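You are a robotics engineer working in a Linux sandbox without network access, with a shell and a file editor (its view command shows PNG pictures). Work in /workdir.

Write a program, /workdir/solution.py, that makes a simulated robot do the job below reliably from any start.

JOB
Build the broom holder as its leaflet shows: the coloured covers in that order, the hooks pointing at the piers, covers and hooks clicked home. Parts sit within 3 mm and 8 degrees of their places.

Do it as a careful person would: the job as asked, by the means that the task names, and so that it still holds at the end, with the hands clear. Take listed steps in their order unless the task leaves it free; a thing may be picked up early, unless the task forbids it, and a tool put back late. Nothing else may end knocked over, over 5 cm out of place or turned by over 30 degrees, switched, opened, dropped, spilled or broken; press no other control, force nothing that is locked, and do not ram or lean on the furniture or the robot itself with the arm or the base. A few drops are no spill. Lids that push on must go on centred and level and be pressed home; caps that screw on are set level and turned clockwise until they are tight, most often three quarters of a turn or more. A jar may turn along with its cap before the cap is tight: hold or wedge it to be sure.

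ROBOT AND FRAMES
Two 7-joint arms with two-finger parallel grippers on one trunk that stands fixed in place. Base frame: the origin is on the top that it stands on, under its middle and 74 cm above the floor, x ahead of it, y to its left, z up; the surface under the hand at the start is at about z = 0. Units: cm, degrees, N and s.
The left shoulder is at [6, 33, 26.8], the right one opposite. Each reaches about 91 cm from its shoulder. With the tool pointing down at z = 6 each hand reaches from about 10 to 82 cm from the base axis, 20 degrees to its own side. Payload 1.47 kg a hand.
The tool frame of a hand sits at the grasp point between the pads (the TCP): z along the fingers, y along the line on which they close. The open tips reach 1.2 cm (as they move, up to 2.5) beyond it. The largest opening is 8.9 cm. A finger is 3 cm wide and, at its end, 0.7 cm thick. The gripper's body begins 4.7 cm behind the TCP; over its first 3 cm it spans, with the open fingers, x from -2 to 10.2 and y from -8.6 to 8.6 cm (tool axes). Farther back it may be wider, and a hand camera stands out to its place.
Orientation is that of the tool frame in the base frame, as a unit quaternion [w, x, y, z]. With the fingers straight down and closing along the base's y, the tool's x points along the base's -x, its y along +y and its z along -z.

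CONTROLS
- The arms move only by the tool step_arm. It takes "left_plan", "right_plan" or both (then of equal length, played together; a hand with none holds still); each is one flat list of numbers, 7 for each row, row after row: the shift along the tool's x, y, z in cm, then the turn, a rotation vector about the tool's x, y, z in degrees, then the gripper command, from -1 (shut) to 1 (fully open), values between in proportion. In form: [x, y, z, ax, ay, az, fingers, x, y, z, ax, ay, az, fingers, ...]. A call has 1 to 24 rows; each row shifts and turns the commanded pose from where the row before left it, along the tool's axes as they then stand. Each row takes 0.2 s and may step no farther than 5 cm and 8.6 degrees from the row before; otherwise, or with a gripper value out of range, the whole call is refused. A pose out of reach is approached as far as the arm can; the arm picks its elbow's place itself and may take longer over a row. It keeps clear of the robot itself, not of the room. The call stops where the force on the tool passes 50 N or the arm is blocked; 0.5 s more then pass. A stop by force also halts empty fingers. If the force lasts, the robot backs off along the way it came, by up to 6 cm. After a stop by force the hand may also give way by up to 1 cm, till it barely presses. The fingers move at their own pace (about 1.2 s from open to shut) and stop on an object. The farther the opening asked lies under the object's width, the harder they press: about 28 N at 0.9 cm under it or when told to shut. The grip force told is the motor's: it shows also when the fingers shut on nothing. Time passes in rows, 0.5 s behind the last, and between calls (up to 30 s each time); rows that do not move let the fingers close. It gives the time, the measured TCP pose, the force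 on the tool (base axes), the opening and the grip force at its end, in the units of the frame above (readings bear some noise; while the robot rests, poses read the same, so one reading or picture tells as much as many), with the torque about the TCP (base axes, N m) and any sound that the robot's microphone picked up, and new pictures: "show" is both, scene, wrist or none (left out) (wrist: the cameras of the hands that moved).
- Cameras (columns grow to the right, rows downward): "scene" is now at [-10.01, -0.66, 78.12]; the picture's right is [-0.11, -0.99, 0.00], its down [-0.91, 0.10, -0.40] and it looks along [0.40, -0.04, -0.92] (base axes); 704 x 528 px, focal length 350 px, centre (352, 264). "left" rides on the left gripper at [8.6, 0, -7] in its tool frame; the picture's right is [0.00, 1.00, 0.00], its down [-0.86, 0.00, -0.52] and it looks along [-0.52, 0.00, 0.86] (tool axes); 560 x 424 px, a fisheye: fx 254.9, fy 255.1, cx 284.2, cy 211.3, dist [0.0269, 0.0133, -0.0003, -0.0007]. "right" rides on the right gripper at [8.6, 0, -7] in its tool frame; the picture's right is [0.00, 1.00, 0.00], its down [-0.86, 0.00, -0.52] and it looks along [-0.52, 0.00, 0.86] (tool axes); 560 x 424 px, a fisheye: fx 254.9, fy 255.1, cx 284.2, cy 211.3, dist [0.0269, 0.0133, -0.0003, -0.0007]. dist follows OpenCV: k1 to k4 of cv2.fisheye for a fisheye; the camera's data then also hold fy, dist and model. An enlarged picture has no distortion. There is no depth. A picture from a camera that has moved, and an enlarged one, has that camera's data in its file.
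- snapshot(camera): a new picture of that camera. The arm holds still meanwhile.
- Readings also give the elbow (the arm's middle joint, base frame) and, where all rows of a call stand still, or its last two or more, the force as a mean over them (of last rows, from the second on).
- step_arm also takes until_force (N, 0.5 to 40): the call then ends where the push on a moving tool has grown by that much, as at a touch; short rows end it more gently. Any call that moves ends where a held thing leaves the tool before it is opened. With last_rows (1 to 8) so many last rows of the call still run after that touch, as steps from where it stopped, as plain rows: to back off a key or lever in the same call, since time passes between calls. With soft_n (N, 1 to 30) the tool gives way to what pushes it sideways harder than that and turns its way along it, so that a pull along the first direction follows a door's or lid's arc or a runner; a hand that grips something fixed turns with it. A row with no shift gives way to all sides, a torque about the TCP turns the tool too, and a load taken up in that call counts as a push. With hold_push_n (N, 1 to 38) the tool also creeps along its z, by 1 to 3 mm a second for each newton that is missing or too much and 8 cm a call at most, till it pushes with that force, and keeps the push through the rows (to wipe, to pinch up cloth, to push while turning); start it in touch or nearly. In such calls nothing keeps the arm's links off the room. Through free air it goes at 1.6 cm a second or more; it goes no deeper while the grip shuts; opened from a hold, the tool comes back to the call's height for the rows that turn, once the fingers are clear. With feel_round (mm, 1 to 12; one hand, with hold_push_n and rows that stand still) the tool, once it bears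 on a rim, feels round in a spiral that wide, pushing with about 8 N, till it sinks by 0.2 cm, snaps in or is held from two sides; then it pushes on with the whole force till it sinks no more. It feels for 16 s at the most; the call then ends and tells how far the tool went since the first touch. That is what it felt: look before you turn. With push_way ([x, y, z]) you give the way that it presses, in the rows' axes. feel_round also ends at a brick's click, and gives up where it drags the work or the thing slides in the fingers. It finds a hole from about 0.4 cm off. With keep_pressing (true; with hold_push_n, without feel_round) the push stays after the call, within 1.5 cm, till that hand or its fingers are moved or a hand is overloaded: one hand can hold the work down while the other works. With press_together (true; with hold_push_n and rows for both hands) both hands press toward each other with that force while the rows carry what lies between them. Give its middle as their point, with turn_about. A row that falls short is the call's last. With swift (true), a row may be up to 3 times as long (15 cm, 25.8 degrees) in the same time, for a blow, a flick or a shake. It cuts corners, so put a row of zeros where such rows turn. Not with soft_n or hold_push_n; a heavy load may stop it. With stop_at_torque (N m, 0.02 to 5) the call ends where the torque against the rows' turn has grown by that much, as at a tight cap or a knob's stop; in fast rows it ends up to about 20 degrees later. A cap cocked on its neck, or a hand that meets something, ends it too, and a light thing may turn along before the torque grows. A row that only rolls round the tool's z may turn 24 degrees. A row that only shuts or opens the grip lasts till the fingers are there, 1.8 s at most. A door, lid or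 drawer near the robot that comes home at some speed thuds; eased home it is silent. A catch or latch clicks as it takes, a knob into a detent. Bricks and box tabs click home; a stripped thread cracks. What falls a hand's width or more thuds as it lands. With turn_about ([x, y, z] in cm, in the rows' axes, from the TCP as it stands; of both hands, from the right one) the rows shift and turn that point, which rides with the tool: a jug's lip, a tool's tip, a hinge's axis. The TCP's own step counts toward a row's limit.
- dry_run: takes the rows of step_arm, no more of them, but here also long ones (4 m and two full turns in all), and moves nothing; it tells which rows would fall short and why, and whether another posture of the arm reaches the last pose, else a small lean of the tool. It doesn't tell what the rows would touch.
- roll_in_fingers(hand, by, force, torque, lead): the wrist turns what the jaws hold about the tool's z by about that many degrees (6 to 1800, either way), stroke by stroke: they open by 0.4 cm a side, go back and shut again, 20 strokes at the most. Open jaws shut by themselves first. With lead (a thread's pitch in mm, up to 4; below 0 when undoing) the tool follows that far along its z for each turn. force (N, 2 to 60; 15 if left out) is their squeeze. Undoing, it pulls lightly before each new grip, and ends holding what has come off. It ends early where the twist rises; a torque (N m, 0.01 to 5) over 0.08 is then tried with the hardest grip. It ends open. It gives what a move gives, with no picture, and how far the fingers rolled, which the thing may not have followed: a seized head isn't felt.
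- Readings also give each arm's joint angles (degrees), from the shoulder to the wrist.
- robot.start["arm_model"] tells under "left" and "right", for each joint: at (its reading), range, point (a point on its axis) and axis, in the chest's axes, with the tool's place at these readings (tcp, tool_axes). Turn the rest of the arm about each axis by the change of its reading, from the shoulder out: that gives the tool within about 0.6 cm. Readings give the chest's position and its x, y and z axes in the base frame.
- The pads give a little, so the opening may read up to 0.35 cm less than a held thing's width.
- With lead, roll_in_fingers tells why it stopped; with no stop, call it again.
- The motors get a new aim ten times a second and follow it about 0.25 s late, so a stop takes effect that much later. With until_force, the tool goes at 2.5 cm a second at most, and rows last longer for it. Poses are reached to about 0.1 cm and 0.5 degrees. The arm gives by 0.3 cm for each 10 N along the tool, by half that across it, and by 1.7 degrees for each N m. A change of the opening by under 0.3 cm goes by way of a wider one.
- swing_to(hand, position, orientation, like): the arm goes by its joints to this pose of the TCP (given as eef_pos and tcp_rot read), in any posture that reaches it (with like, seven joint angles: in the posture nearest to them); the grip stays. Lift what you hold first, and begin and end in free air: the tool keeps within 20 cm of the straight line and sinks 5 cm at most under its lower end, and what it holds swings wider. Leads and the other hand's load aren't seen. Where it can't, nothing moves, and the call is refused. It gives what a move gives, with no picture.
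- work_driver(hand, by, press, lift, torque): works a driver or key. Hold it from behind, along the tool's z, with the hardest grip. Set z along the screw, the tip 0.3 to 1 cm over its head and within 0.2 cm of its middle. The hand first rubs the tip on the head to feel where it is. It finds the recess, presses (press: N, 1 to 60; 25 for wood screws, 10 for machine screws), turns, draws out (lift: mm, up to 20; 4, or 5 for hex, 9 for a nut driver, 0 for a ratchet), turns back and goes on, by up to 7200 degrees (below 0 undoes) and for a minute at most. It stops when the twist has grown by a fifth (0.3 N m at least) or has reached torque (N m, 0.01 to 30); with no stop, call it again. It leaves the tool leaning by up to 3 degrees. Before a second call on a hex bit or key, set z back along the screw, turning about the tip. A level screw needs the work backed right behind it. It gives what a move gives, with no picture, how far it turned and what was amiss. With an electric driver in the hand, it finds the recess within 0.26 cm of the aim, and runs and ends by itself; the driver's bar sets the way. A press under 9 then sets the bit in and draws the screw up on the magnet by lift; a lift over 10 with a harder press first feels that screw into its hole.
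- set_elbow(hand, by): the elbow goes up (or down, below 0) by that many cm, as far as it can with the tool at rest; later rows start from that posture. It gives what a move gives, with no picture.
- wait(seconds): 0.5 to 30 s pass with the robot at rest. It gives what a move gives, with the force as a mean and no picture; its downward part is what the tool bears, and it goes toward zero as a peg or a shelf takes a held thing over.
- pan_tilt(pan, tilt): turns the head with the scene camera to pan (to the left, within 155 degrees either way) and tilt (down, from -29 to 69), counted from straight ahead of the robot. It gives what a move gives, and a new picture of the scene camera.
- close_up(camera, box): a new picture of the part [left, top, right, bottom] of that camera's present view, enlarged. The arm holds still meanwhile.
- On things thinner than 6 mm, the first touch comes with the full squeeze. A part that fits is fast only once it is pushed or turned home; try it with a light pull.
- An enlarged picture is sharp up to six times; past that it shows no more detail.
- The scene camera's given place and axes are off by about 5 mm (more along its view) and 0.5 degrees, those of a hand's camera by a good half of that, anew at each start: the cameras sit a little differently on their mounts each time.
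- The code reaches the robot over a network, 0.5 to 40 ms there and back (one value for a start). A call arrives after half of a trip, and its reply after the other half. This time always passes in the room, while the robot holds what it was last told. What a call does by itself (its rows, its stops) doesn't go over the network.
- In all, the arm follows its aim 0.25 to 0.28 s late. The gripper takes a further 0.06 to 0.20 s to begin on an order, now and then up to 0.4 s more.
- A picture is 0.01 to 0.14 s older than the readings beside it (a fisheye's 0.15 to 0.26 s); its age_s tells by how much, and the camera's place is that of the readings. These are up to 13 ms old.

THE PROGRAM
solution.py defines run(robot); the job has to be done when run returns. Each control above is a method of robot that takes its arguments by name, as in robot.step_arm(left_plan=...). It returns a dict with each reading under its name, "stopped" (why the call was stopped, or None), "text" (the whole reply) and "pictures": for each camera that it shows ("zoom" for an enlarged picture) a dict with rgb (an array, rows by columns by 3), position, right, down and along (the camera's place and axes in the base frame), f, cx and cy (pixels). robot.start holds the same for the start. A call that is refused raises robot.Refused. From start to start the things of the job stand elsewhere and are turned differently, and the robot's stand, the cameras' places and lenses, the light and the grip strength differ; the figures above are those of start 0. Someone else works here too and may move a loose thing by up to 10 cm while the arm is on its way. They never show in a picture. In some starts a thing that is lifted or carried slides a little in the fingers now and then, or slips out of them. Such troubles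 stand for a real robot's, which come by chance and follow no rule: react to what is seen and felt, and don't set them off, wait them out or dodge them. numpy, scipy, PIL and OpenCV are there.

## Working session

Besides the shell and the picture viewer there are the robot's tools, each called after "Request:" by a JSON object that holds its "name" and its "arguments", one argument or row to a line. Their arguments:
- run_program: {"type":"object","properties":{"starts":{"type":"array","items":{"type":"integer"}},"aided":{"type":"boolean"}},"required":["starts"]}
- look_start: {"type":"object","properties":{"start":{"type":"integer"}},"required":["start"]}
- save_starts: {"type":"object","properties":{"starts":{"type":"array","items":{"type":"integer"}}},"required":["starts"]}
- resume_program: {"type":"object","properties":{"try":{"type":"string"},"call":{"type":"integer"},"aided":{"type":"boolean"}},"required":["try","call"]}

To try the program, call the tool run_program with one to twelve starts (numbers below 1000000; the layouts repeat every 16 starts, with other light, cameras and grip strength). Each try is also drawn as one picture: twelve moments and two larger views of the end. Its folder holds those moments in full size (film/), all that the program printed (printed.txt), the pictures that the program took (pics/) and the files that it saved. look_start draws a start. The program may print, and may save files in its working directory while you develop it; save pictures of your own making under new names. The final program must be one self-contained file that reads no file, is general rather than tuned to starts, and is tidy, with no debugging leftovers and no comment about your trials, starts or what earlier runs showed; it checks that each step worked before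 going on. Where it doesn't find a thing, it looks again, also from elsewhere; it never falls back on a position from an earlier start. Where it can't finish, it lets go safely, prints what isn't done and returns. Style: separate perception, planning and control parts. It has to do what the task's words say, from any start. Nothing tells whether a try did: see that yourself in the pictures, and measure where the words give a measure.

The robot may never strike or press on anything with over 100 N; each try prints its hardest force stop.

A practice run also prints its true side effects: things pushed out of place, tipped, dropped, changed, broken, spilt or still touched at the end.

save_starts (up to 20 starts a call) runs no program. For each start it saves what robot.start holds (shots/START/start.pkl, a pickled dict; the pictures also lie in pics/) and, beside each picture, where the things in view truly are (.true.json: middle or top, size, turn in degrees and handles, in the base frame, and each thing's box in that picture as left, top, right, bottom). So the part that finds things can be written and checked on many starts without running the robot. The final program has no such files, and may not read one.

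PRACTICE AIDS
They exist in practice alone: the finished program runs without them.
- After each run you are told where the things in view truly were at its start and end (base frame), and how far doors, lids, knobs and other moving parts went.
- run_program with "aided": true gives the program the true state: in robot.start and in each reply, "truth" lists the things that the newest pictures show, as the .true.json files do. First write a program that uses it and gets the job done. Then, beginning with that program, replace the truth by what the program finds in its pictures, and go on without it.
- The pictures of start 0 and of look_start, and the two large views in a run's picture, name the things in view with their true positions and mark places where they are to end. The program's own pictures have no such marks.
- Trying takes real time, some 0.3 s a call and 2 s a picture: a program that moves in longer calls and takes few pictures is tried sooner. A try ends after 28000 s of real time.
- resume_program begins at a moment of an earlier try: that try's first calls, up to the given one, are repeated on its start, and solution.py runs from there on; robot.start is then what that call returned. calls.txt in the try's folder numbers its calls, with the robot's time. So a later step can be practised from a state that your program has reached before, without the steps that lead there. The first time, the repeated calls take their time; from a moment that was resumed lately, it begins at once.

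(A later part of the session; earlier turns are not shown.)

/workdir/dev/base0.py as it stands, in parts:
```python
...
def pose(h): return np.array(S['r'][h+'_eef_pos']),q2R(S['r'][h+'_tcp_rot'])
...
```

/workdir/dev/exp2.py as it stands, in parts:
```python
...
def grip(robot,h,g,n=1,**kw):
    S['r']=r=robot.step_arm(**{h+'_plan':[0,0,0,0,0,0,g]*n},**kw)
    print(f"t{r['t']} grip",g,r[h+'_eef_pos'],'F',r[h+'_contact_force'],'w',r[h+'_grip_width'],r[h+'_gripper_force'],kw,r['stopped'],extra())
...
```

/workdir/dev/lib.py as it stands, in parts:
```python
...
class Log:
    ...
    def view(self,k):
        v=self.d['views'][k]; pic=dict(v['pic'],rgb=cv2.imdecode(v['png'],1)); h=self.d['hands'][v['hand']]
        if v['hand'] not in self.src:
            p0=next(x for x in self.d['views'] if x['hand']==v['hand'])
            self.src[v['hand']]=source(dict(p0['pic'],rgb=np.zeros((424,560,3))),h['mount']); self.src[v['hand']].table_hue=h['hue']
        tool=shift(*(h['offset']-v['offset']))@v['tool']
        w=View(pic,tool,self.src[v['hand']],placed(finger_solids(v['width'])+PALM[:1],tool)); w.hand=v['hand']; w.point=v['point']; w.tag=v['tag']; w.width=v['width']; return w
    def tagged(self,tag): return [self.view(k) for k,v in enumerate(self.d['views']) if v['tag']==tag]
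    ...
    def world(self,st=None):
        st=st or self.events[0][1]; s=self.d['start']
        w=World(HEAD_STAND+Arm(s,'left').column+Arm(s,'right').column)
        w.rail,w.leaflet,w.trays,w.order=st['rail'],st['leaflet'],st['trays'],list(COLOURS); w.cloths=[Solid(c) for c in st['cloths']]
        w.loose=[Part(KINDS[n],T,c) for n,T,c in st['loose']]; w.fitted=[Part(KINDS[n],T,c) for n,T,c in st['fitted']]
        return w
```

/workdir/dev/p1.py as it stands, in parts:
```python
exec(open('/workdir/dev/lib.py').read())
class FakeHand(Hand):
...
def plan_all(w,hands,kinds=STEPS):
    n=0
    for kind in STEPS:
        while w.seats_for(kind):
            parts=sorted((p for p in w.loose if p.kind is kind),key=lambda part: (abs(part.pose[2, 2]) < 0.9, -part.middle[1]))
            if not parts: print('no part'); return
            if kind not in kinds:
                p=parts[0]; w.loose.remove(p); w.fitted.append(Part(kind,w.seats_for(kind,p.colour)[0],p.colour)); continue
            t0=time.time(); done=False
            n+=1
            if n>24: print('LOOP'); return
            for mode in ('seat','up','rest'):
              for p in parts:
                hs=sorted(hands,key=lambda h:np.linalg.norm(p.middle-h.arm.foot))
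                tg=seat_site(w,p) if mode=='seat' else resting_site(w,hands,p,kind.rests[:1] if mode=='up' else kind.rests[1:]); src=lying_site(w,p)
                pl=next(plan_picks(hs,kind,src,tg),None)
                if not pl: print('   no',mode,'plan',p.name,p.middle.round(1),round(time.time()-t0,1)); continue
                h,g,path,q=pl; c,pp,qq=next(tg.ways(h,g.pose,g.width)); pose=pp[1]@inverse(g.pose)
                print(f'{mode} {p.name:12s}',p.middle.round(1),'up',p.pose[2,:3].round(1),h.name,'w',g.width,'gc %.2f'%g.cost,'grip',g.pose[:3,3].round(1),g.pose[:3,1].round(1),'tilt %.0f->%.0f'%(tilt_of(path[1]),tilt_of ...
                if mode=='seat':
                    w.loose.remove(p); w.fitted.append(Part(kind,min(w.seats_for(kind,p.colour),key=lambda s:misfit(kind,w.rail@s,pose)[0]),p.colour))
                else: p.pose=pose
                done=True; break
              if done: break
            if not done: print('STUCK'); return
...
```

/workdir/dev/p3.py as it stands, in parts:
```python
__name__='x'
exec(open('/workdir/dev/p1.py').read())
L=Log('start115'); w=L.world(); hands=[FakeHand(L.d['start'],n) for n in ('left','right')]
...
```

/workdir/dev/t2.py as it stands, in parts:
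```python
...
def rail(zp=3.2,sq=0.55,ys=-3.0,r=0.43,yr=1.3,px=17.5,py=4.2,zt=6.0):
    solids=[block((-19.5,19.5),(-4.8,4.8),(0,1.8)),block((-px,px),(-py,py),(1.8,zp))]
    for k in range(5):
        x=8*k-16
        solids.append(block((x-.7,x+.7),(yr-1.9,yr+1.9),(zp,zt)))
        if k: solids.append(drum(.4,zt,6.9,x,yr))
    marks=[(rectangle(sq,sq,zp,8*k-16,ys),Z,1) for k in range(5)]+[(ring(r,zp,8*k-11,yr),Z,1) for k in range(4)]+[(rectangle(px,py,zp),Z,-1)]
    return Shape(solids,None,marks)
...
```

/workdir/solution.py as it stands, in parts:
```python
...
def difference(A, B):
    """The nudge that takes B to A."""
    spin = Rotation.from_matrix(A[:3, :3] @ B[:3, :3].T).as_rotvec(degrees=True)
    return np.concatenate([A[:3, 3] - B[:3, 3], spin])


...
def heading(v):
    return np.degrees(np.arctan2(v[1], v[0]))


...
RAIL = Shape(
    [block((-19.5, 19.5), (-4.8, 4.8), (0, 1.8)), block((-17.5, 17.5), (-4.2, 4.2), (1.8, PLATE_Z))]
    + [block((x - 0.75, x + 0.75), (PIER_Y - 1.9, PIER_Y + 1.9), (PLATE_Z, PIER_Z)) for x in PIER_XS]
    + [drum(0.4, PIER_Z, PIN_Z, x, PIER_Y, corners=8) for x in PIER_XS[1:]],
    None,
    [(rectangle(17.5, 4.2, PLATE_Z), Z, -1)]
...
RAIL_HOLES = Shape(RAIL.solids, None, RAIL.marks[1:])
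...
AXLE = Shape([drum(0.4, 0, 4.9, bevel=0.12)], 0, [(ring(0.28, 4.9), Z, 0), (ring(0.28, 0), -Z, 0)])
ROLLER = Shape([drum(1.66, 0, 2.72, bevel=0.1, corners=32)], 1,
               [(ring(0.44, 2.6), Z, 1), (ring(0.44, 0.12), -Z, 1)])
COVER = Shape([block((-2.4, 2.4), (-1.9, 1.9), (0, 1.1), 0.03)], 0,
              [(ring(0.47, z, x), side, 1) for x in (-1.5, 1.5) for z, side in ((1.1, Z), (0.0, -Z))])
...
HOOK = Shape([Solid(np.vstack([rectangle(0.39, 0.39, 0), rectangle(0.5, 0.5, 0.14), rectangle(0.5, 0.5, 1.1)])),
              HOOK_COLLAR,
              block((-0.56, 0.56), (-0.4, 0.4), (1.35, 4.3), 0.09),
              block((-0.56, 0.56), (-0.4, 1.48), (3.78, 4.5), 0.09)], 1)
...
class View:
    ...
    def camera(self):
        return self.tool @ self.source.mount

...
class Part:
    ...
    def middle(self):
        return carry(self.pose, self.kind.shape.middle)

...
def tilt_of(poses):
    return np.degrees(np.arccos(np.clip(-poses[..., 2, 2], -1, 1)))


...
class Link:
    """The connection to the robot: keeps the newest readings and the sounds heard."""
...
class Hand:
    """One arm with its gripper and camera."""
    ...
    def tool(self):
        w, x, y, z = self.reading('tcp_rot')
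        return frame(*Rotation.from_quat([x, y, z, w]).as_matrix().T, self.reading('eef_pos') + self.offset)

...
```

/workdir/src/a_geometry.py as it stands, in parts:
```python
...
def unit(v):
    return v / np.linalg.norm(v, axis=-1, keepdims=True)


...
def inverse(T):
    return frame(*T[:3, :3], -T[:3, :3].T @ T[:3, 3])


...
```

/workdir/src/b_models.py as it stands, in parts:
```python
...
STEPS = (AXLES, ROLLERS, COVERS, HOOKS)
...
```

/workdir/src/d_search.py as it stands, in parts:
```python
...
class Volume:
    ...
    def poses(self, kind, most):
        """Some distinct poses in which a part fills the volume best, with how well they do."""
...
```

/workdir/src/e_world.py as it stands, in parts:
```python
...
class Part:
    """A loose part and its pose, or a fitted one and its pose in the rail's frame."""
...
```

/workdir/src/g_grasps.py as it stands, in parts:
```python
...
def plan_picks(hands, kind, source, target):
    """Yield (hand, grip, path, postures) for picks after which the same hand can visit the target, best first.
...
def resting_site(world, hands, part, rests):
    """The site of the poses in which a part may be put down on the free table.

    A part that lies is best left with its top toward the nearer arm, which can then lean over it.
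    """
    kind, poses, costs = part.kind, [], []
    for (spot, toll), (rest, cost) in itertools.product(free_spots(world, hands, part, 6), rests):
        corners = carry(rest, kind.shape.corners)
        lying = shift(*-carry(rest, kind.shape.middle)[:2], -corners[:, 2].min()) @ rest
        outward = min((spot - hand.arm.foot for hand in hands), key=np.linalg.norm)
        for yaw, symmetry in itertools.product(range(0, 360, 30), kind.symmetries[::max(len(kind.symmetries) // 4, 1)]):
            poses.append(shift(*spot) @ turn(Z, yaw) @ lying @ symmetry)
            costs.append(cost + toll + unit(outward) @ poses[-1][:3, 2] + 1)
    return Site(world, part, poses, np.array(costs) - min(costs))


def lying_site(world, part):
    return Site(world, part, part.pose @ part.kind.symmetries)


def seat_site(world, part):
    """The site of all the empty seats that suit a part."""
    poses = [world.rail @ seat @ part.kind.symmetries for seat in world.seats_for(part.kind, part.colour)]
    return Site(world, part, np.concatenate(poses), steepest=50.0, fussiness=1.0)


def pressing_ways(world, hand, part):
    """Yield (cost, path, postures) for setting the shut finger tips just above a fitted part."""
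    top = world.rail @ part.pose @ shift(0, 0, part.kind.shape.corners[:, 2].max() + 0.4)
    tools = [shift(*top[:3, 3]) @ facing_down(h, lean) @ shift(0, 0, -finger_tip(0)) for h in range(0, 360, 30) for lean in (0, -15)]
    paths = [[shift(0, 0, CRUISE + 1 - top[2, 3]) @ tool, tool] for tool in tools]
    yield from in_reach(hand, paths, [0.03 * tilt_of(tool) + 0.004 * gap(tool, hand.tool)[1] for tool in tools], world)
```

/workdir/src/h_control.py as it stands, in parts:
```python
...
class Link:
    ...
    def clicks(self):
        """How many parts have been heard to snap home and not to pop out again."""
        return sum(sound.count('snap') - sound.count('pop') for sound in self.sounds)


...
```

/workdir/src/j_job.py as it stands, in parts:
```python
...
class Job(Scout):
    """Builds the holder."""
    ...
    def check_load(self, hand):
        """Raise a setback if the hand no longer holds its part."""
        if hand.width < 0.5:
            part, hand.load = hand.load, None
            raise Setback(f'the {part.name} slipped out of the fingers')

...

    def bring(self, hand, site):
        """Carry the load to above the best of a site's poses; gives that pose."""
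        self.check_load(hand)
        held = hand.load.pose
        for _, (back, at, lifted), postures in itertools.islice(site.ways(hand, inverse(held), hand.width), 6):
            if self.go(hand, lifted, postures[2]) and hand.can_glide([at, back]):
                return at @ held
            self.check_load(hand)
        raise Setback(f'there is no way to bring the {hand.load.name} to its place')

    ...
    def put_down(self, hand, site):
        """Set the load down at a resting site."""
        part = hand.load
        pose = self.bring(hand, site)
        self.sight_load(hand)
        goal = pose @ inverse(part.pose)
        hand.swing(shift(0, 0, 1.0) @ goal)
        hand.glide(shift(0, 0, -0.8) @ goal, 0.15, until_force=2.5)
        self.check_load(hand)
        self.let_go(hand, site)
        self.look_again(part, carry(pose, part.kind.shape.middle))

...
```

```bash
cd /workdir && python3 - <<'E'
p='src/g_grasps.py'; s=open(p).read()
s=s.replace('''    """The site of the poses in which a part may be put down on the free table.

    A part that lies is best left with its top toward the nearer arm, which can then lean over it.
    """
''','''    """The site of the poses in which a part may be put down where there is room."""
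''')
s=s.replace("costs.append(cost + toll + unit(outward) @ poses[-1][:3, 2] + 1)","costs.append(cost + toll + 0.6 * abs(unit(outward) @ poses[-1][:3, 2]))")
s=s.replace('''def pressing_ways''','''def leads_on(world, hands, part):
    """Whether a part that lay in this pose could be taken to its seat, or at least be stood up."""
    targets = [seat_site(world, part)]
    if abs(part.pose[2, 2]) < 0.9:
        targets.append(resting_site(world, hands, part, part.kind.rests[:1]))
    return any(next(plan_picks(hands, part.kind, lying_site(world, part), target), None) for target in targets)


def pressing_ways''')
open(p,'w').write(s)
p='src/j_job.py'; s=open(p).read()
s=s.replace('''    def bring(self, hand, site):
        """Carry the load to above the best of a site's poses; gives that pose."""
        self.check_load(hand)
        held = hand.load.pose
        for _, (back, at, lifted), postures in itertools.islice(site.ways(hand, inverse(held), hand.width), 6):
''','''    def bring(self, hand, site, suits=lambda pose: True):
        """Carry the load to above the best of a site's poses, one that suits if there is any; gives that pose."""
        self.check_load(hand)
        held = hand.load.pose
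        some, others = itertools.tee(itertools.islice(site.ways(hand, inverse(held), hand.width), 16))
        ways = itertools.chain((way for way in some if suits(way[1][1] @ held)), others)
        for _, (back, at, lifted), postures in itertools.islice(ways, 6):
''')
s=s.replace("        pose = self.bring(hand, site)\n","        pose = self.bring(hand, site, lambda T: leads_on(self.world, self.hands, Part(part.kind, T, part.colour)))\n")
open(p,'w').write(s)
p='dev/p1.py'; s=open(p).read()
s=s.replace("c,pp,qq=next(tg.ways(h,g.pose,g.width));","w.loose.remove(p); c,pp,qq=next(x for x in tg.ways(h,g.pose,g.width) if mode=='seat' or leads_on(w,hands,Part(kind,x[1][1]@inverse(g.pose),p.colour))); w.loose.append(p);")
open(p,'w').write(s)
E
time timeout 500 python3 dev/p1.py start96 start115 | cut -c1-230 | tail -32
```

```text
== start96
seat hook         [ 14.6 -28.7   2.6] up [-0. -0.  1.] right w 1.1 gc 0.54 grip [0.  1.3 4.9] [1. 0. 0.] tilt 45->45 open 2.9 2.9 pc 1.53 [-16.  -3.   2.] 11.5s
seat hook         [ 23.6 -34.    2.7] up [-0.  0.  1.] right w 1.1 gc 0.51 grip [0.  0.7 4.7] [1. 0. 0.] tilt 15->15 open 2.9 2.9 pc 0.40 [ 8. -3.  2.] 0.7s
seat hook         [ 15.7 -44.7   2.6] up [ 0. -0.  1.] right w 1.1 gc 0.47 grip [0.  0.3 4.8] [1. 0. 0.] tilt 0->0 open 2.9 2.9 pc 0.33 [-0. -3.  2.] 3.6s
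   no seat plan hook [ 15.6 -37.1   2.1] 0.9
   no seat plan hook [ 23.3 -48.7   0.7] 1.6
up hook         [ 15.6 -37.1   2.1] up [-1.   0.   0.1] right w 0.8 gc 1.15 grip [-2.4  0.   3.4] [ 0. -1.  0.] tilt 39->45 open 2.6 2.6 pc 1.37 (array([ 39.3, -55.5,   0. ]), array([0., 0., 1.])) 6.4s
seat hook         [ 39.  -55.5   2.2] up [0. 0. 1.] right w 1.1 gc 0.47 grip [0.  0.3 4.8] [1. 0. 0.] tilt 0->0 open 2.9 2.9 pc 0.36 [-8. -3.  2.] 0.2s
   no seat plan hook [ 23.3 -48.7   0.7] 0.5
up hook         [ 23.3 -48.7   0.7] up [-1.  -0.  -0.1] right w 0.8 gc 1.71 grip [-2.8  0.   3.2] [ 0. -1.  0.] tilt 34->60 open 2.6 2.6 pc 1.87 (array([ 39.3, -55.7,   0. ]), array([0., 0., 1.])) 4.9s
seat hook         [ 39.  -55.5   2.2] up [0. 0. 1.] right w 1.1 gc 0.52 grip [0.  0.7 4.7] [-1.  0.  0.] tilt 15->15 open 2.9 2.9 pc 1.10 [16. -3.  2.] 0.5s
== start115
seat hook         [ 28.5 -19.5   2.3] up [-0. -0.  1.] right w 1.1 gc 0.47 grip [0.  0.3 4.8] [-1.  0.  0.] tilt 1->0 open 2.9 2.9 pc 0.21 [-16.  -3.   2.] 0.3s
seat hook         [ 16.3 -28.1   2.3] up [0. 0. 1.] left w 1.1 gc 0.51 grip [0.  0.7 4.7] [1. 0. 0.] tilt 15->15 open 2.9 2.9 pc 0.81 [-8. -3.  2.] 3.6s
   no seat plan hook [ 25.6 -37.7   1.1] 0.4
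seat hook         [ 34.7 -38.7   1.2] up [-0.  -1.   0.3] right w 1.1 gc 0.68 grip [ 0.  -1.5  4.2] [-1.  0.  0.] tilt 45->30 open 2.9 2.9 pc 0.77 [ 0. -3.  2.] 0.8s
   no seat plan hook [ 25.6 -37.7   1.1] 0.3
   no up plan hook [ 25.6 -37.7   1.1] 0.9
rest hook         [ 25.6 -37.7   1.1] up [ 1.  -0.  -0.1] right w 4.5 gc 2.30 grip [2.6 0.5 2.2] [ 0.  0. -1.] tilt 31->30 open 6.3 6.3 pc 1.53 (array([ 43.6, -49.8,   0.9]), array([ 1. ,  0. , -0.1])) 10.4s
   no seat plan hook [ 45.  -48.    0.7] 0.5
up hook         [ 45.  -48.    0.7] up [ 1.   0.  -0.1] right w 0.8 gc 1.14 grip [2.4 0.  3.4] [ 0. -1.  0.] tilt 49->45 open 2.6 2.6 pc 1.28 (array([ 44.7, -48.2,   0. ]), array([-0.,  0.,  1.])) 4.7s
seat hook         [ 45.  -48.    2.2] up [-0.  0.  1.] right w 1.1 gc 0.47 grip [0.  0.3 4.8] [1. 0. 0.] tilt 0->0 open 2.9 2.9 pc 1.06 [16. -3.  2.] 0.2s
no part
real	0m58.766s
user	0m59.468s
sys	0m0.728s
```

```bash
cd /workdir && sed -i 's/if hand.width < 0.5:/if hand.width < 0.3:/' src/j_job.py && cat > dev/debug.py <<'E'
# ---- development wrappers (not part of the final program)
import pickle,time,traceback
np.set_printoptions(precision=2,suppress=True,linewidth=200)
LOG=dict(views=[],events=[]); T0=time.time(); TAG=['']; TRACE=open('trace.txt','w'); DEPTH=[0]; FITS=[]
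def say(*a): print(f'[{time.time()-T0:4.0f} c{Link.n} v{len(LOG["views"])}]'+' '*DEPTH[0],*[round(float(x),2) if isinstance(x,float) else x for x in a],file=TRACE,flush=True)
Link.n=0
_call=Link.call
def call(self,control,**kw):
    try: r=_call(self,control,**kw)
    except self.robot.Refused as e:
        say('REFUSED',control,kw.get('hand'),np.round(kw.get('position',0),1),str(e)[:200]); raise
    Link.n+=1; self.last=r
    for l in r['text'].splitlines():
        if l.lower().startswith('heard'): say('   ',l)
    if r.get('stopped'):
        h=kw.get('hand') or ('left' if 'left_plan' in kw else 'right')
        soft='as much as was asked' in r['stopped']
        say('    touch' if soft else '    STOPPED '+r['stopped'][:150],control,kw.get('until_force'),np.array(r[h+'_eef_pos']),'F',r[h+'_contact_force'])
    return r
Link.call=call
_view=Hand.view
def view(self,point=None,radius=None):
    v=_view(self,point,radius); pic=self.link.last['pictures']; pic=pic.get('zoom') or pic[self.name]
    v.index=len(LOG['views']); v.hand=self.name
    LOG['views'].append(dict(pic={k:x for k,x in pic.items() if k!='rgb'},png=cv2.imencode('.png',pic['rgb'])[1],hand=self.name,tool=v.tool,offset=self.offset.copy(),width=self.width,point=point,tag=TAG[0],call=Link.n,truth=self.link.last.get('truth')))
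    return v
Hand.view=view
_can=Hand.can_glide
def can(self,goals):
    ok=_can(self,goals); Link.n+=1
    if not ok: say('  cannot glide',self.name,goals[0][:3,3])
    return ok
Hand.can_glide=can
_travel=Hand.travel
def travel(self,goal,*a):
    ok=_travel(self,goal,*a)
    if not ok: say('  no travel',self.name,goal[:3,3])
    return ok
Hand.travel=travel
def state(w):
    return dict(rail=w.rail,leaflet=w.leaflet,trays=list(w.trays or []),cloths=[c.corners for c in w.cloths],loose=[(p.kind.name,p.pose,p.colour) for p in w.loose],fitted=[(p.kind.name,p.pose,p.colour) for p in w.fitted])
def dump(job):
    LOG['hands']={h.name:dict(mount=h.camera.mount,hue=h.camera.table_hue,offset=h.offset) for h in job.hands}
    LOG['start']={k:v for k,v in job.link.robot.start.items() if k!='pictures'}
    pickle.dump(LOG,open('log.pkl','wb'))
_fit=fit_shape
NAMES={AXLE:'axle',ROLLER:'roller',COVER:'cover',HOOK:'hook',RAIL:'rail',RAIL_HOLES:'holes'}
def fit_shape(views,shape,T,*a,**k):
    r=_fit(views,shape,T,*a,**k); FITS.append((NAMES.get(shape),[v.index for v in views],T,r[0],float(r[1]))); return r
def show(x):
    if isinstance(x,Hand): return x.name
    if isinstance(x,Part): return f'{x.name}@{x.middle.round(1)}'
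    if isinstance(x,Kind): return x.name
    if isinstance(x,Grip): return f'grip(w{x.width} c{x.cost:.2f})'
    if isinstance(x,np.ndarray):
        if x.shape==(4,4): return f'T{x[:3,3].round(2)}'
        if x.shape==(3,4,4): return f'at{x[1][:3,3].round(2)} tilt{tilt_of(x[1]):.0f}'
        return str(x.round(2))
    if isinstance(x,(tuple,list)): return ' '.join(show(y) for y in x)
    if isinstance(x,(float,np.floating)): return f'{x:.2f}'
    return str(x) if isinstance(x,(str,bool,np.bool_,int)) else ''
def traced(cls,name,enter=False,after=None):
    f=getattr(cls,name)
    def g(self,*a,**k):
        old=TAG[0]; n=len(LOG['events']); TAG[0]=f'{name}{n}'; ev=dict(name=name,tag=TAG[0],before=state(self.world),call=Link.n,load=[(h.load.kind.name,h.load.pose) for h in self.hands if h.load]); LOG['events'].append(ev); m=len(FITS); args=show(a)
        if enter: say(f'{name}#{n}',args); DEPTH[0]+=1
        try:
            r=f(self,*a,**k)
        except Setback as e:
            say(f'{name}#{n} SETBACK',e,[round(x[4],2) for x in FITS[m:][-3:]]); raise
        finally:
            TAG[0]=old; DEPTH[0]-=enter; ev['fits']=FITS[m:][-60:]; ev['after']=state(self.world)
        if after or not enter: say(f'{name}#{n}','->' if enter else args+' ->',after(self,a,r,FITS[m:],ev) if after else show(r))
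        return r
    setattr(cls,name,g)
def lastfit(self,a,r,F,ev): return f'{show(r) if not isinstance(r,np.ndarray) else ""} d{difference(F[-1][3],F[-1][2]).round(2)} share {F[-1][4]:.2f}'
def moved(self,a,r,F,ev): return f'd{difference(r@F[-1][3],F[-1][3])[[0,1,5]].round(2)} share {F[-1][4]:.2f}'
def loaded(self,a,r,F,ev):
    h=a[0]; return f'd{difference(h.tool@h.load.pose,h.tool@ev["load"][0][1]).round(2)} share {max(f[4] for f in F):.2f} n{len(F)} w{h.width} tilt{tilt_of(h.tool):.0f}'
def stock(self,a,r,F,ev):
    w=self.world; return f'rail {w.rail[:3,3].round(2)} {heading(w.rail[:3,0]):.1f} {w.order} '+str({k.name:sum(p.kind is k for p in w.loose) for k in STEPS})
def found(self,a,r,F,ev):
    n=len(ev['before']['loose']); return show(self.world.loose[n:])+str([round(float(p.pose[2,2]),2) for p in self.world.loose[n:]])+f' best {max([f[4] for f in F],default=0):.2f}'
traced(Scout,'survey',True,stock); traced(Scout,'inspect',False,found)
for n in ('approach','bring','push'): traced(Job,n)
for n in ('pick','insert','put_down','press','fit_one'): traced(Job,n,True)
traced(Job,'confirm',False,moved); traced(Job,'sight_rail',False,moved); traced(Job,'sight_load',False,loaded); traced(Job,'sits_home',False,lastfit)
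_init=Job.__init__
def init(self,robot): _init(self,robot); Job.last=self
Job.__init__=init
_run=run
def run(robot):
    try: _run(robot)
    except Exception: say(traceback.format_exc()); raise
    finally:
        job=Job.last; say('END clicks',job.link.clicks(),'fitted',len(job.world.fitted),'t',job.link.readings['t']); dump(job)
E
python3 - <<'E'
s=open('/workdir/dev/lib.py').read()
s=s.replace("st=st or self.events[0][1]; s=self.d['start']","st=st or (self.events[0][1] if isinstance(self.events[0],tuple) else next(e for e in self.events if e['name']=='survey')['after']); s=self.d['start']")
s=s.replace("w.hand=v['hand']; w.point","w.index=k; w.hand=v['hand']; w.point")
open('/workdir/dev/lib.py','w').write(s)
E
cat > mk.sh <<'E'
#!/bin/sh
cd /workdir; cat src/*.py dev/debug.py "$@" > solution.py; python3 -m py_compile solution.py && python3 -m pyflakes solution.py 2>/dev/null | head; rm -rf __pycache__
E
chmod +x mk.sh; ./mk.sh; wc solution.py
```

```text
  2077  12148 102453 solution.py
```

Request:
{"name": "run_program", "arguments": {
  "starts": [108]
}}

```text
start 108: the program ran to its end; ended at 3600 s after 2163 calls; force stops 0; side effects: none; picture: runs/010_start108/film.png
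truly, at the start (base frame, cm): holder rail middle [26.3, 1.2, 3.5], turned 73.0 degrees; steel axle middle [26.2, 40.8, 2.9], turned -86.0 degrees; rubber roller middle [37.2, 39.5, 1.8], turned 87.0 degrees; steel axle middle [26.5, 36.4, 2.9], turned -86.0 degrees; rubber roller middle [45.4, 41.1, 1.8], turned -104.0 degrees; steel axle middle [26.8, 32.0, 2.9], turned -86.0 degrees; rubber roller middle [41.5, 19.6, 1.4], turned -133.0 degrees; steel axle middle [27.1, 27.6, 2.9], turned -86.0 degrees; rubber roller middle [46.9, 7.6, 1.4], turned -53.0 degrees; red cover middle [47.3, -35.7, 1.0], turned -90.0 degrees; yellow cover middle [46.0, -16.8, 0.6], turned -64.0 degrees; green cover middle [40.3, -35.7, 1.0], turned -90.0 degrees; blue cover middle [40.3, -27.3, 1.0], turned -90.0 degrees; cloth hook middle [14.6, -23.2, 2.3], turned 168.0 degrees; cloth hook middle [16.7, -32.4, 2.3], turned 170.0 degrees; cloth hook middle [25.8, -32.3, 2.7], turned -12.0 degrees
truly, at the end (base frame, cm): holder rail middle [26.1, 1.2, 3.5], turned 73.0 degrees; rubber roller middle [26.2, 6.4, 4.6], turned 81.0 degrees; rubber roller middle [28.5, 14.2, 4.6], turned -72.0 degrees; rubber roller middle [23.9, -1.2, 4.6], turned -142.0 degrees; steel axle middle [21.6, -8.9, 4.5], turned -36.0 degrees; rubber roller middle [21.6, -8.9, 4.6], turned -59.0 degrees; red cover middle [22.0, -7.5, 6.6], turned -107.0 degrees; yellow cover middle [24.3, 0.2, 6.6], turned -107.0 degrees; green cover middle [26.6, 7.9, 6.6], turned -106.0 degrees; blue cover middle [28.9, 15.5, 6.6], turned 74.0 degrees; cloth hook middle [24.1, -14.9, 4.4], turned 74.0 degrees; cloth hook middle [26.3, -7.2, 4.4], turned 73.0 degrees; cloth hook middle [30.9, 8.1, 4.4], turned 73.0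 degrees; cloth hook middle [28.6, 0.5, 4.4], turned 74.0 degrees; cloth hook middle [33.2, 15.8, 4.4], turned 73.0 degrees; green duster middle [29.8, 55.4, 1.3], its own corners [[25.2, 49.4, 0.6], [26.5, 50.2, 1.3], [23.9, 51.9, 0.7], [29.5, 48.7, 1.3]], 29% lying open
Trying again: the hook was not where it had been.
Trying again: no hook can be gripped.
```

```bash
cd /workdir && wc runs/010_start108/trace.txt && cut -c1-190 runs/010_start108/trace.txt | head -150
```

```text
  916 10348 61935 runs/010_start108/trace.txt
[   1 c2 v0] fit_one#0 axle
[   1 c2 v0]  survey#1 
[ 234 c86 v26]   inspect#2 [ 25.75 -32.75   2.21] black -> [] best 0.48
[ 276 c103 v30]   inspect#3 [ 16.75 -32.25   2.2 ] black -> hook@[ 16.7 -32.2   2.3][1.0] best 0.62
[ 311 c116 v34]   inspect#4 [ 36.   -37.75   1.95] black -> [] best 0.53
[ 341 c128 v38]   inspect#5 [ 32.75 -23.5    2.34] black -> [] best 0.40
[ 371 c143 v42]   inspect#6 [ 14.75 -23.     2.15] black -> hook@[ 14.6 -23.2   2.3][1.0] best 0.53
[ 397 c156 v46]   inspect#7 [ 36.75 -41.5    1.56] black -> [] best 0.42
[ 421 c168 v50]   inspect#8 [ 34.   -41.5    1.51] black -> hook@[ 36.8 -37.8   1.6][0.33] best 0.63
[ 443 c180 v54]   inspect#9 [ 41.75 -41.5    1.56] black -> [] best 0.00
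[ 465 c192 v58]   inspect#10 [ 31.25 -41.5    1.53] black -> [] best 0.00
[ 488 c205 v62]   inspect#11 [ 28.25 -41.5    1.5 ] black -> [] best 0.00
[ 511 c218 v66]   inspect#12 [ 44.5  -41.5    1.43] black -> [] best 0.00
[ 511 c218 v66]  survey#1 -> rail [26.34  1.22 -0.01] 73.3 ['red', 'yellow', 'green', 'blue'] {'axle': 4, 'roller': 4, 'cover': 4, 'hook': 3}
[ 511 c218 v66] fit_one#13 axle
[ 521 c222 v66]  approach#14 axle@[26.2 40.8  2.8]  -> left grip(w0.8 c0.53) at[26.47 40.87  5.08] tilt15
[ 521 c222 v66]  pick#15 axle@[26.2 40.8  2.8] left grip(w0.8 c0.53) at[26.47 40.87  5.08] tilt15
[ 524 c224 v67]   confirm#16 left axle@[26.2 40.8  2.8] -> d[ 0.02  0.01 -0.2 ] share 0.89
[ 534 c227 v67]  insert#17 left
[ 538 c229 v67]   bring#18 left  -> T[28.73 14.08  1.99]
[ 542 c231 v68]   sight_rail#19 left -> d[-0.02 -0.08 -0.22] share 0.79
[ 544 c232 v69]   sight_load#20 left -> d[-0.02 -0.05 -0.03 -0.63  0.7   0.  ] share 0.70 n1 w0.8 tilt15
[ 547 c234 v69]       touch step_arm 4.0 [28.97 14.2   7.95] F [-0.6, -0.3, 0.2]
[ 549 c235 v69]       touch step_arm 7.0 [28.84 14.17  7.81] F [0.0, -0.2, 0.5]
[ 552 c236 v69]       touch step_arm 10.0 [28.87 14.16  6.8 ] F [-1.0, 0.0, 1.7]
[ 552 c236 v69]   push#21 left T[28.85 14.17  6.62] False -> -0.06
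[ 558 c240 v70]   sits_home#22  axle@[13.   1.4  4.4] -> True d[ 0.01 -0.02 -0.03  0.16  0.05  0.2 ] share 0.82
[ 558 c240 v70] fit_one#23 axle
[ 563 c243 v70]  approach#24 axle@[26.5 36.4  2.8]  -> left grip(w0.8 c0.53) at[26.79 36.51  5.08] tilt15
[ 563 c243 v70]  pick#25 axle@[26.5 36.4  2.8] left grip(w0.8 c0.53) at[26.79 36.51  5.08] tilt15
[ 566 c245 v71]   confirm#26 left axle@[26.5 36.4  2.8] -> d[ 0.06 -0.05 -0.23] share 0.87
[ 577 c248 v71]  insert#27 left
[ 580 c250 v71]   bring#28 left  -> T[26.43  6.33  2.  ]
[ 583 c252 v72]   sight_rail#29 left -> d[0.04 0.04 0.05] share 0.76
[ 585 c253 v73]   sight_load#30 left -> d[-0.01 -0.04 -0.03 -0.38  0.61 -0.  ] share 0.63 n21 w0.8 tilt15
[ 591 c255 v73]       touch step_arm 4.0 [26.63  6.58  6.92] F [0.5, -0.8, 0.8]
[ 591 c255 v73]   push#31 left T[26.59  6.59  6.68] False -> -0.01
[ 598 c259 v74]   sits_home#32  axle@[5.  1.4 4.4] -> True d[ 0.02 -0.03 -0.    0.36  0.08  0.21] share 0.77
[ 598 c259 v74] fit_one#33 axle
[ 603 c262 v74]  approach#34 axle@[26.8 32.   2.8]  -> left grip(w0.8 c0.53) at[27.08 32.02  5.08] tilt15
[ 603 c262 v74]  pick#35 axle@[26.8 32.   2.8] left grip(w0.8 c0.53) at[27.08 32.02  5.08] tilt15
[ 606 c264 v75]   confirm#36 left axle@[26.8 32.   2.8] -> d[ 0.   -0.08  0.04] share 0.91
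[ 616 c267 v75]  insert#37 left
[ 619 c269 v75]   bring#38 left  -> T[24.15 -1.29  2.  ]
[ 623 c271 v76]   sight_rail#39 left -> d[0.02 0.   0.  ] share 0.81
[ 625 c272 v77]   sight_load#40 left -> d[-0.02 -0.04 -0.06 -0.59  0.55 -0.  ] share 0.56 n21 w0.8 tilt15
[ 629 c274 v77]       touch step_arm 4.0 [24.28 -1.12  7.94] F [-0.1, 0.6, 0.7]
[ 633 c275 v77]       touch step_arm 7.0 [24.27 -1.11  6.87] F [0.1, 0.1, 0.6]
[ 633 c275 v77]   push#41 left T[24.3  -1.08  6.67] False -> -0.05
[ 639 c279 v78]   sits_home#42  axle@[-3.   1.4  4.4] -> True d[-0.   -0.01 -0.01  0.21  0.03 -0.06] share 0.73
[ 639 c279 v78] fit_one#43 axle
[ 643 c282 v78]  approach#44 axle@[27.1 27.6  2.8]  -> left grip(w0.8 c0.53) at[27.37 27.65  5.08] tilt15
[ 643 c282 v78]  pick#45 axle@[27.1 27.6  2.8] left grip(w0.8 c0.53) at[27.37 27.65  5.08] tilt15
[ 645 c284 v79]   confirm#46 left axle@[27.1 27.6  2.8] -> d[-0.02 -0.12  0.02] share 0.89
[ 656 c288 v79]  insert#47 left
[ 662 c290 v79]   bring#48 left  -> T[21.85 -8.95  2.  ]
[ 666 c292 v80]   sight_rail#49 left -> d[ 0.   -0.06 -0.07] share 0.83
[ 668 c293 v81]   sight_load#50 left -> d[-0.02 -0.04 -0.07 -0.58  0.58  0.  ] share 0.66 n21 w0.8 tilt15
[ 671 c295 v81]       touch step_arm 4.0 [21.93 -8.82  7.87] F [0.3, -0.6, 0.1]
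[ 674 c296 v81]       touch step_arm 7.0 [21.96 -8.83  6.89] F [0.1, 0.0, 1.0]
[ 674 c296 v81]   push#51 left T[21.96 -8.81  6.69] False -> -0.05
[ 680 c300 v82]   sits_home#52  axle@[-11.    1.4   4.4] -> True d[-0.   -0.01 -0.01  0.19 -0.11 -0.08] share 0.71
[ 680 c300 v82] fit_one#53 roller
[ 687 c303 v82]  approach#54 roller@[45.3 41.   1.8]  -> left grip(w3.3 c0.57) at[45.34 41.02  3.12] tilt0
[ 687 c303 v82]  pick#55 roller@[45.3 41.   1.8] left grip(w3.3 c0.57) at[45.34 41.02  3.12] tilt0
[ 690 c305 v83]   confirm#56 left roller@[45.3 41.   1.8] -> d[ 0.03 -0.06  0.07] share 0.66
[ 701 c308 v83]  insert#57 left
[ 706 c310 v83]   bring#58 left  -> T[28.81 13.96  3.2 ]
[ 709 c312 v84]   sight_rail#59 left -> d[-0.02  0.03  0.17] share 0.77
[ 711 c313 v85]   sight_load#60 left -> d[ 0.01 -0.01 -0.07 -0.48  0.42 -0.  ] share 0.78 n1 w3.3 tilt0
[ 719 c315 v85]       touch step_arm 4.0 [28.78 14.07  6.23] F [-0.2, 0.1, 0.7]
[ 719 c315 v85]   push#61 left T[28.75 14.07  5.99] False -> -0.01
[ 724 c319 v86]   sits_home#62  roller@[13.   1.4  4.6] -> True d[ 0.04  0.04  0.06 -0.91  0.9  -0.07] share 0.81
[ 724 c319 v86] fit_one#63 roller
[ 726 c322 v86]  approach#64 roller@[37.2 39.5  1.8]  -> left grip(w3.3 c0.57) at[37.16 39.49  3.12] tilt0
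[ 726 c322 v86]  pick#65 roller@[37.2 39.5  1.8] left grip(w3.3 c0.57) at[37.16 39.49  3.12] tilt0
[ 729 c324 v87]   confirm#66 left roller@[37.2 39.5  1.8] -> d[ 0.03 -0.07  0.05] share 0.71
[ 739 c327 v87]  insert#67 left
[ 742 c329 v87]   bring#68 left  -> T[26.46  6.34  3.2 ]
[ 745 c331 v88]   sight_rail#69 left -> d[-0.04 -0.08  0.  ] share 0.78
[ 746 c332 v89]   sight_load#70 left -> d[ 0.02 -0.01 -0.02 -0.44  0.53  0.  ] share 0.89 n1 w3.2 tilt0
[ 753 c334 v89]       touch step_arm 4.0 [26.47  6.39  6.21] F [0.3, -0.4, 0.7]
[ 753 c334 v89]   push#71 left T[26.4   6.32  5.95] False -> 0.01
[ 758 c338 v90]   sits_home#72  roller@[5.  1.4 4.6] -> True d[ 0.06  0.05  0.08 -1.14  1.11  0.05] share 0.79
[ 758 c338 v90] fit_one#73 roller
[ 761 c341 v90]  approach#74 roller@[41.4 19.6  1.4]  -> left grip(w3.3 c0.57) at[41.43 19.62  2.72] tilt0
[ 761 c341 v90]  pick#75 roller@[41.4 19.6  1.4] left grip(w3.3 c0.57) at[41.43 19.62  2.72] tilt0
[ 763 c343 v91]   confirm#76 left roller@[41.4 19.6  1.4] -> d[ 0.08 -0.1  -0.01] share 0.81
[ 773 c347 v91]  insert#77 left
[ 775 c349 v91]   bring#78 left  -> T[24.12 -1.41  3.2 ]
[ 778 c351 v92]   sight_rail#79 left -> d[ 0.    0.05 -0.1 ] share 0.77
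[ 779 c352 v93]   sight_load#80 left -> d[ 0.02 -0.01 -0.02 -0.46  0.5   0.  ] share 0.87 n1 w3.3 tilt0
[ 789 c354 v93]       touch step_arm 4.0 [24.11 -1.35  6.1 ] F [0.0, 0.7, 0.1]
[ 789 c354 v93]   push#81 left T[24.06 -1.4   5.86] False -> -0.01
[ 795 c358 v94]   sits_home#82  roller@[-3.   1.4  4.6] -> True d[ 0.05  0.04  0.05 -0.87  0.35  0.02] share 0.78
[ 795 c358 v94] fit_one#83 roller
[ 798 c361 v94]  approach#84 roller@[46.8  7.7  1.4]  -> left grip(w3.3 c0.57) at[46.77  7.7   2.72] tilt0
[ 798 c361 v94]  pick#85 roller@[46.8  7.7  1.4] left grip(w3.3 c0.57) at[46.77  7.7   2.72] tilt0
[ 800 c363 v95]   confirm#86 left roller@[46.8  7.7  1.4] -> d[ 0.12 -0.12  0.03] share 0.81
[ 811 c367 v95]  insert#87 left
[ 816 c369 v95]   bring#88 left  -> T[21.8  -9.01  3.2 ]
[ 820 c371 v96]   sight_rail#89 left -> d[ 0.01 -0.05 -0.12] share 0.73
[ 821 c372 v97]   sight_load#90 left -> d[ 0.02 -0.02 -0.04 -0.57  0.48  0.  ] share 0.80 n1 w3.2 tilt0
[ 834 c374 v97]       touch step_arm 4.0 [21.76 -8.94  6.14] F [-0.6, 0.7, 0.9]
[ 834 c374 v97]   push#91 left T[21.77 -9.    5.9 ] False -> -0.01
[ 841 c378 v98]   sits_home#92  roller@[-11.    1.4   4.6] -> True d[ 0.04  0.06  0.12 -1.34 -0.05  0.02] share 0.87
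[ 841 c378 v98] fit_one#93 cover
[ 846 c381 v98]  approach#94 yellow cover@[ 45.9 -16.7   0.5]  -> left grip(w3.8 c0.61) at[ 45.93 -16.73   2.62] tilt0
[ 846 c381 v98]  pick#95 yellow cover@[ 45.9 -16.7   0.5] left grip(w3.8 c0.61) at[ 45.93 -16.73   2.62] tilt0
[ 849 c383 v99]   confirm#96 left yellow cover@[ 45.9 -16.7   0.5] -> d[ 0.01 -0.09 -0.77] share 0.76
[ 859 c386 v99]  insert#97 left
[ 863 c388 v99]   bring#98 left  -> T[24.56  0.03  6.  ]
[ 866 c390 v100]   sight_rail#99 left -> d[-0.04  0.19  0.16] share 0.84
[ 868 c391 v101]   sight_load#100 left -> d[-0.02  0.02 -0.06 -0.33 -0.09  0.01] share 0.75 n1 w3.8 tilt0
[ 878 c393 v101]       heard: snap
[ 878 c393 v101]       touch step_arm 4.0 [24.58  0.21  8.8 ] F [-0.1, -0.5, -2.7]
[ 878 c393 v101]   push#101 left T[24.56  0.24  8.62] True -> 0.00
[ 884 c397 v102]   sits_home#102  yellow cover@[-1.5  1.4  6.6] -> True d[ 0.01  0.1  -0.18  0.73 -0.09 -0.19] share 0.94
[ 884 c397 v102] fit_one#103 cover
[ 895 c402 v102]  approach#104 blue cover@[ 40.3 -27.1   0.9]  -> right grip(w3.8 c0.61) at[ 40.3  -27.14   3.02] tilt0
[ 895 c402 v102]  pick#105 blue cover@[ 40.3 -27.1   0.9] right grip(w3.8 c0.61) at[ 40.3  -27.14   3.02] tilt0
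[ 898 c404 v103]   confirm#106 right blue cover@[ 40.3 -27.1   0.9] -> d[ 0.09 -0.07  0.42] share 0.82
[ 913 c408 v103]  insert#107 right
[ 917 c410 v103]   bring#108 right  -> T[29.14 15.54  6.  ]
[ 921 c412 v104]   sight_rail#109 right -> d[ 0.   -0.01  0.27] share 0.94
[ 923 c413 v105]   sight_load#110 right -> d[-0.01  0.03  0.03  1.11 -0.35  0.1 ] share 0.71 n1 w3.8 tilt0
[ 929 c415 v105]       heard: snap
[ 929 c415 v105]       touch step_arm 4.0 [29.1  15.49  8.71] F [1.2, 0.1, 0.3]
[ 929 c415 v105]   push#111 right T[29.09 15.55  8.66] True -> 0.00
[ 935 c419 v106]   sits_home#112  blue cover@[14.5  1.4  6.6] -> True d[-0.05 -0.11 -0.16  0.05  0.02  0.37] share 0.91
[ 935 c419 v106] fit_one#113 cover
[ 939 c422 v106]  approach#114 red cover@[ 47.3 -35.5   0.9]  -> right grip(w3.8 c0.61) at[ 47.3  -35.48   3.02] tilt0
[ 939 c422 v106]  pick#115 red cover@[ 47.3 -35.5   0.9] right grip(w3.8 c0.61) at[ 47.3  -35.48   3.02] tilt0
[ 941 c424 v107]   confirm#116 right red cover@[ 47.3 -35.5   0.9] -> d[-0.04 -0.12 -0.14] share 0.77
[ 953 c428 v107]  insert#117 right
[ 956 c430 v107]   bring#118 right  -> T[22.25 -7.47  6.  ]
[ 959 c432 v108]   sight_rail#119 right -> d[-0.1  -0.03 -0.07] share 0.93
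[ 961 c433 v109]   sight_load#120 right -> d[-0.    0.03  0.04  1.32 -0.45  0.03] share 0.67 n1 w3.8 tilt0
[ 967 c435 v109]       heard: snap
[ 967 c435 v109]       touch step_arm 4.0 [22.18 -7.53  8.63] F [1.3, 0.0, -0.3]
[ 967 c435 v109]   push#121 right T[22.15 -7.5   8.56] True -> 0.00
[ 975 c439 v110]   sits_home#122  red cover@[-9.5  1.4  6.6] -> True d[-0.08 -0.07 -0.18  0.1  -0.13 -0.04] share 0.89
[ 975 c439 v110] fit_one#123 cover
[ 978 c442 v110]  approach#124 green cover@[ 40.3 -35.5   0.9]  -> right grip(w3.8 c0.62) at[ 40.32 -34.58   3.02] tilt0
[ 978 c442 v110]  pick#125 green cover@[ 40.3 -35.5   0.9] right grip(w3.8 c0.62) at[ 40.32 -34.58   3.02] tilt0
[ 981 c444 v111]   confirm#126 right green cover@[ 40.3 -35.5   0.9] -> d[-0.04 -0.15  0.19] share 0.81
[ 995 c448 v111]  insert#127 right
[ 999 c450 v111]   bring#128 right  -> T[26.71  7.84  6.  ]
[1003 c452 v112]   sight_rail#129 right -> d[-0.02 -0.01 -0.11] share 0.92
[1005 c453 v113]   sight_load#130 right -> d[-0.01  0.02 -0.01  0.65 -0.21  0.06] share 0.69 n1 w3.8 tilt0
```

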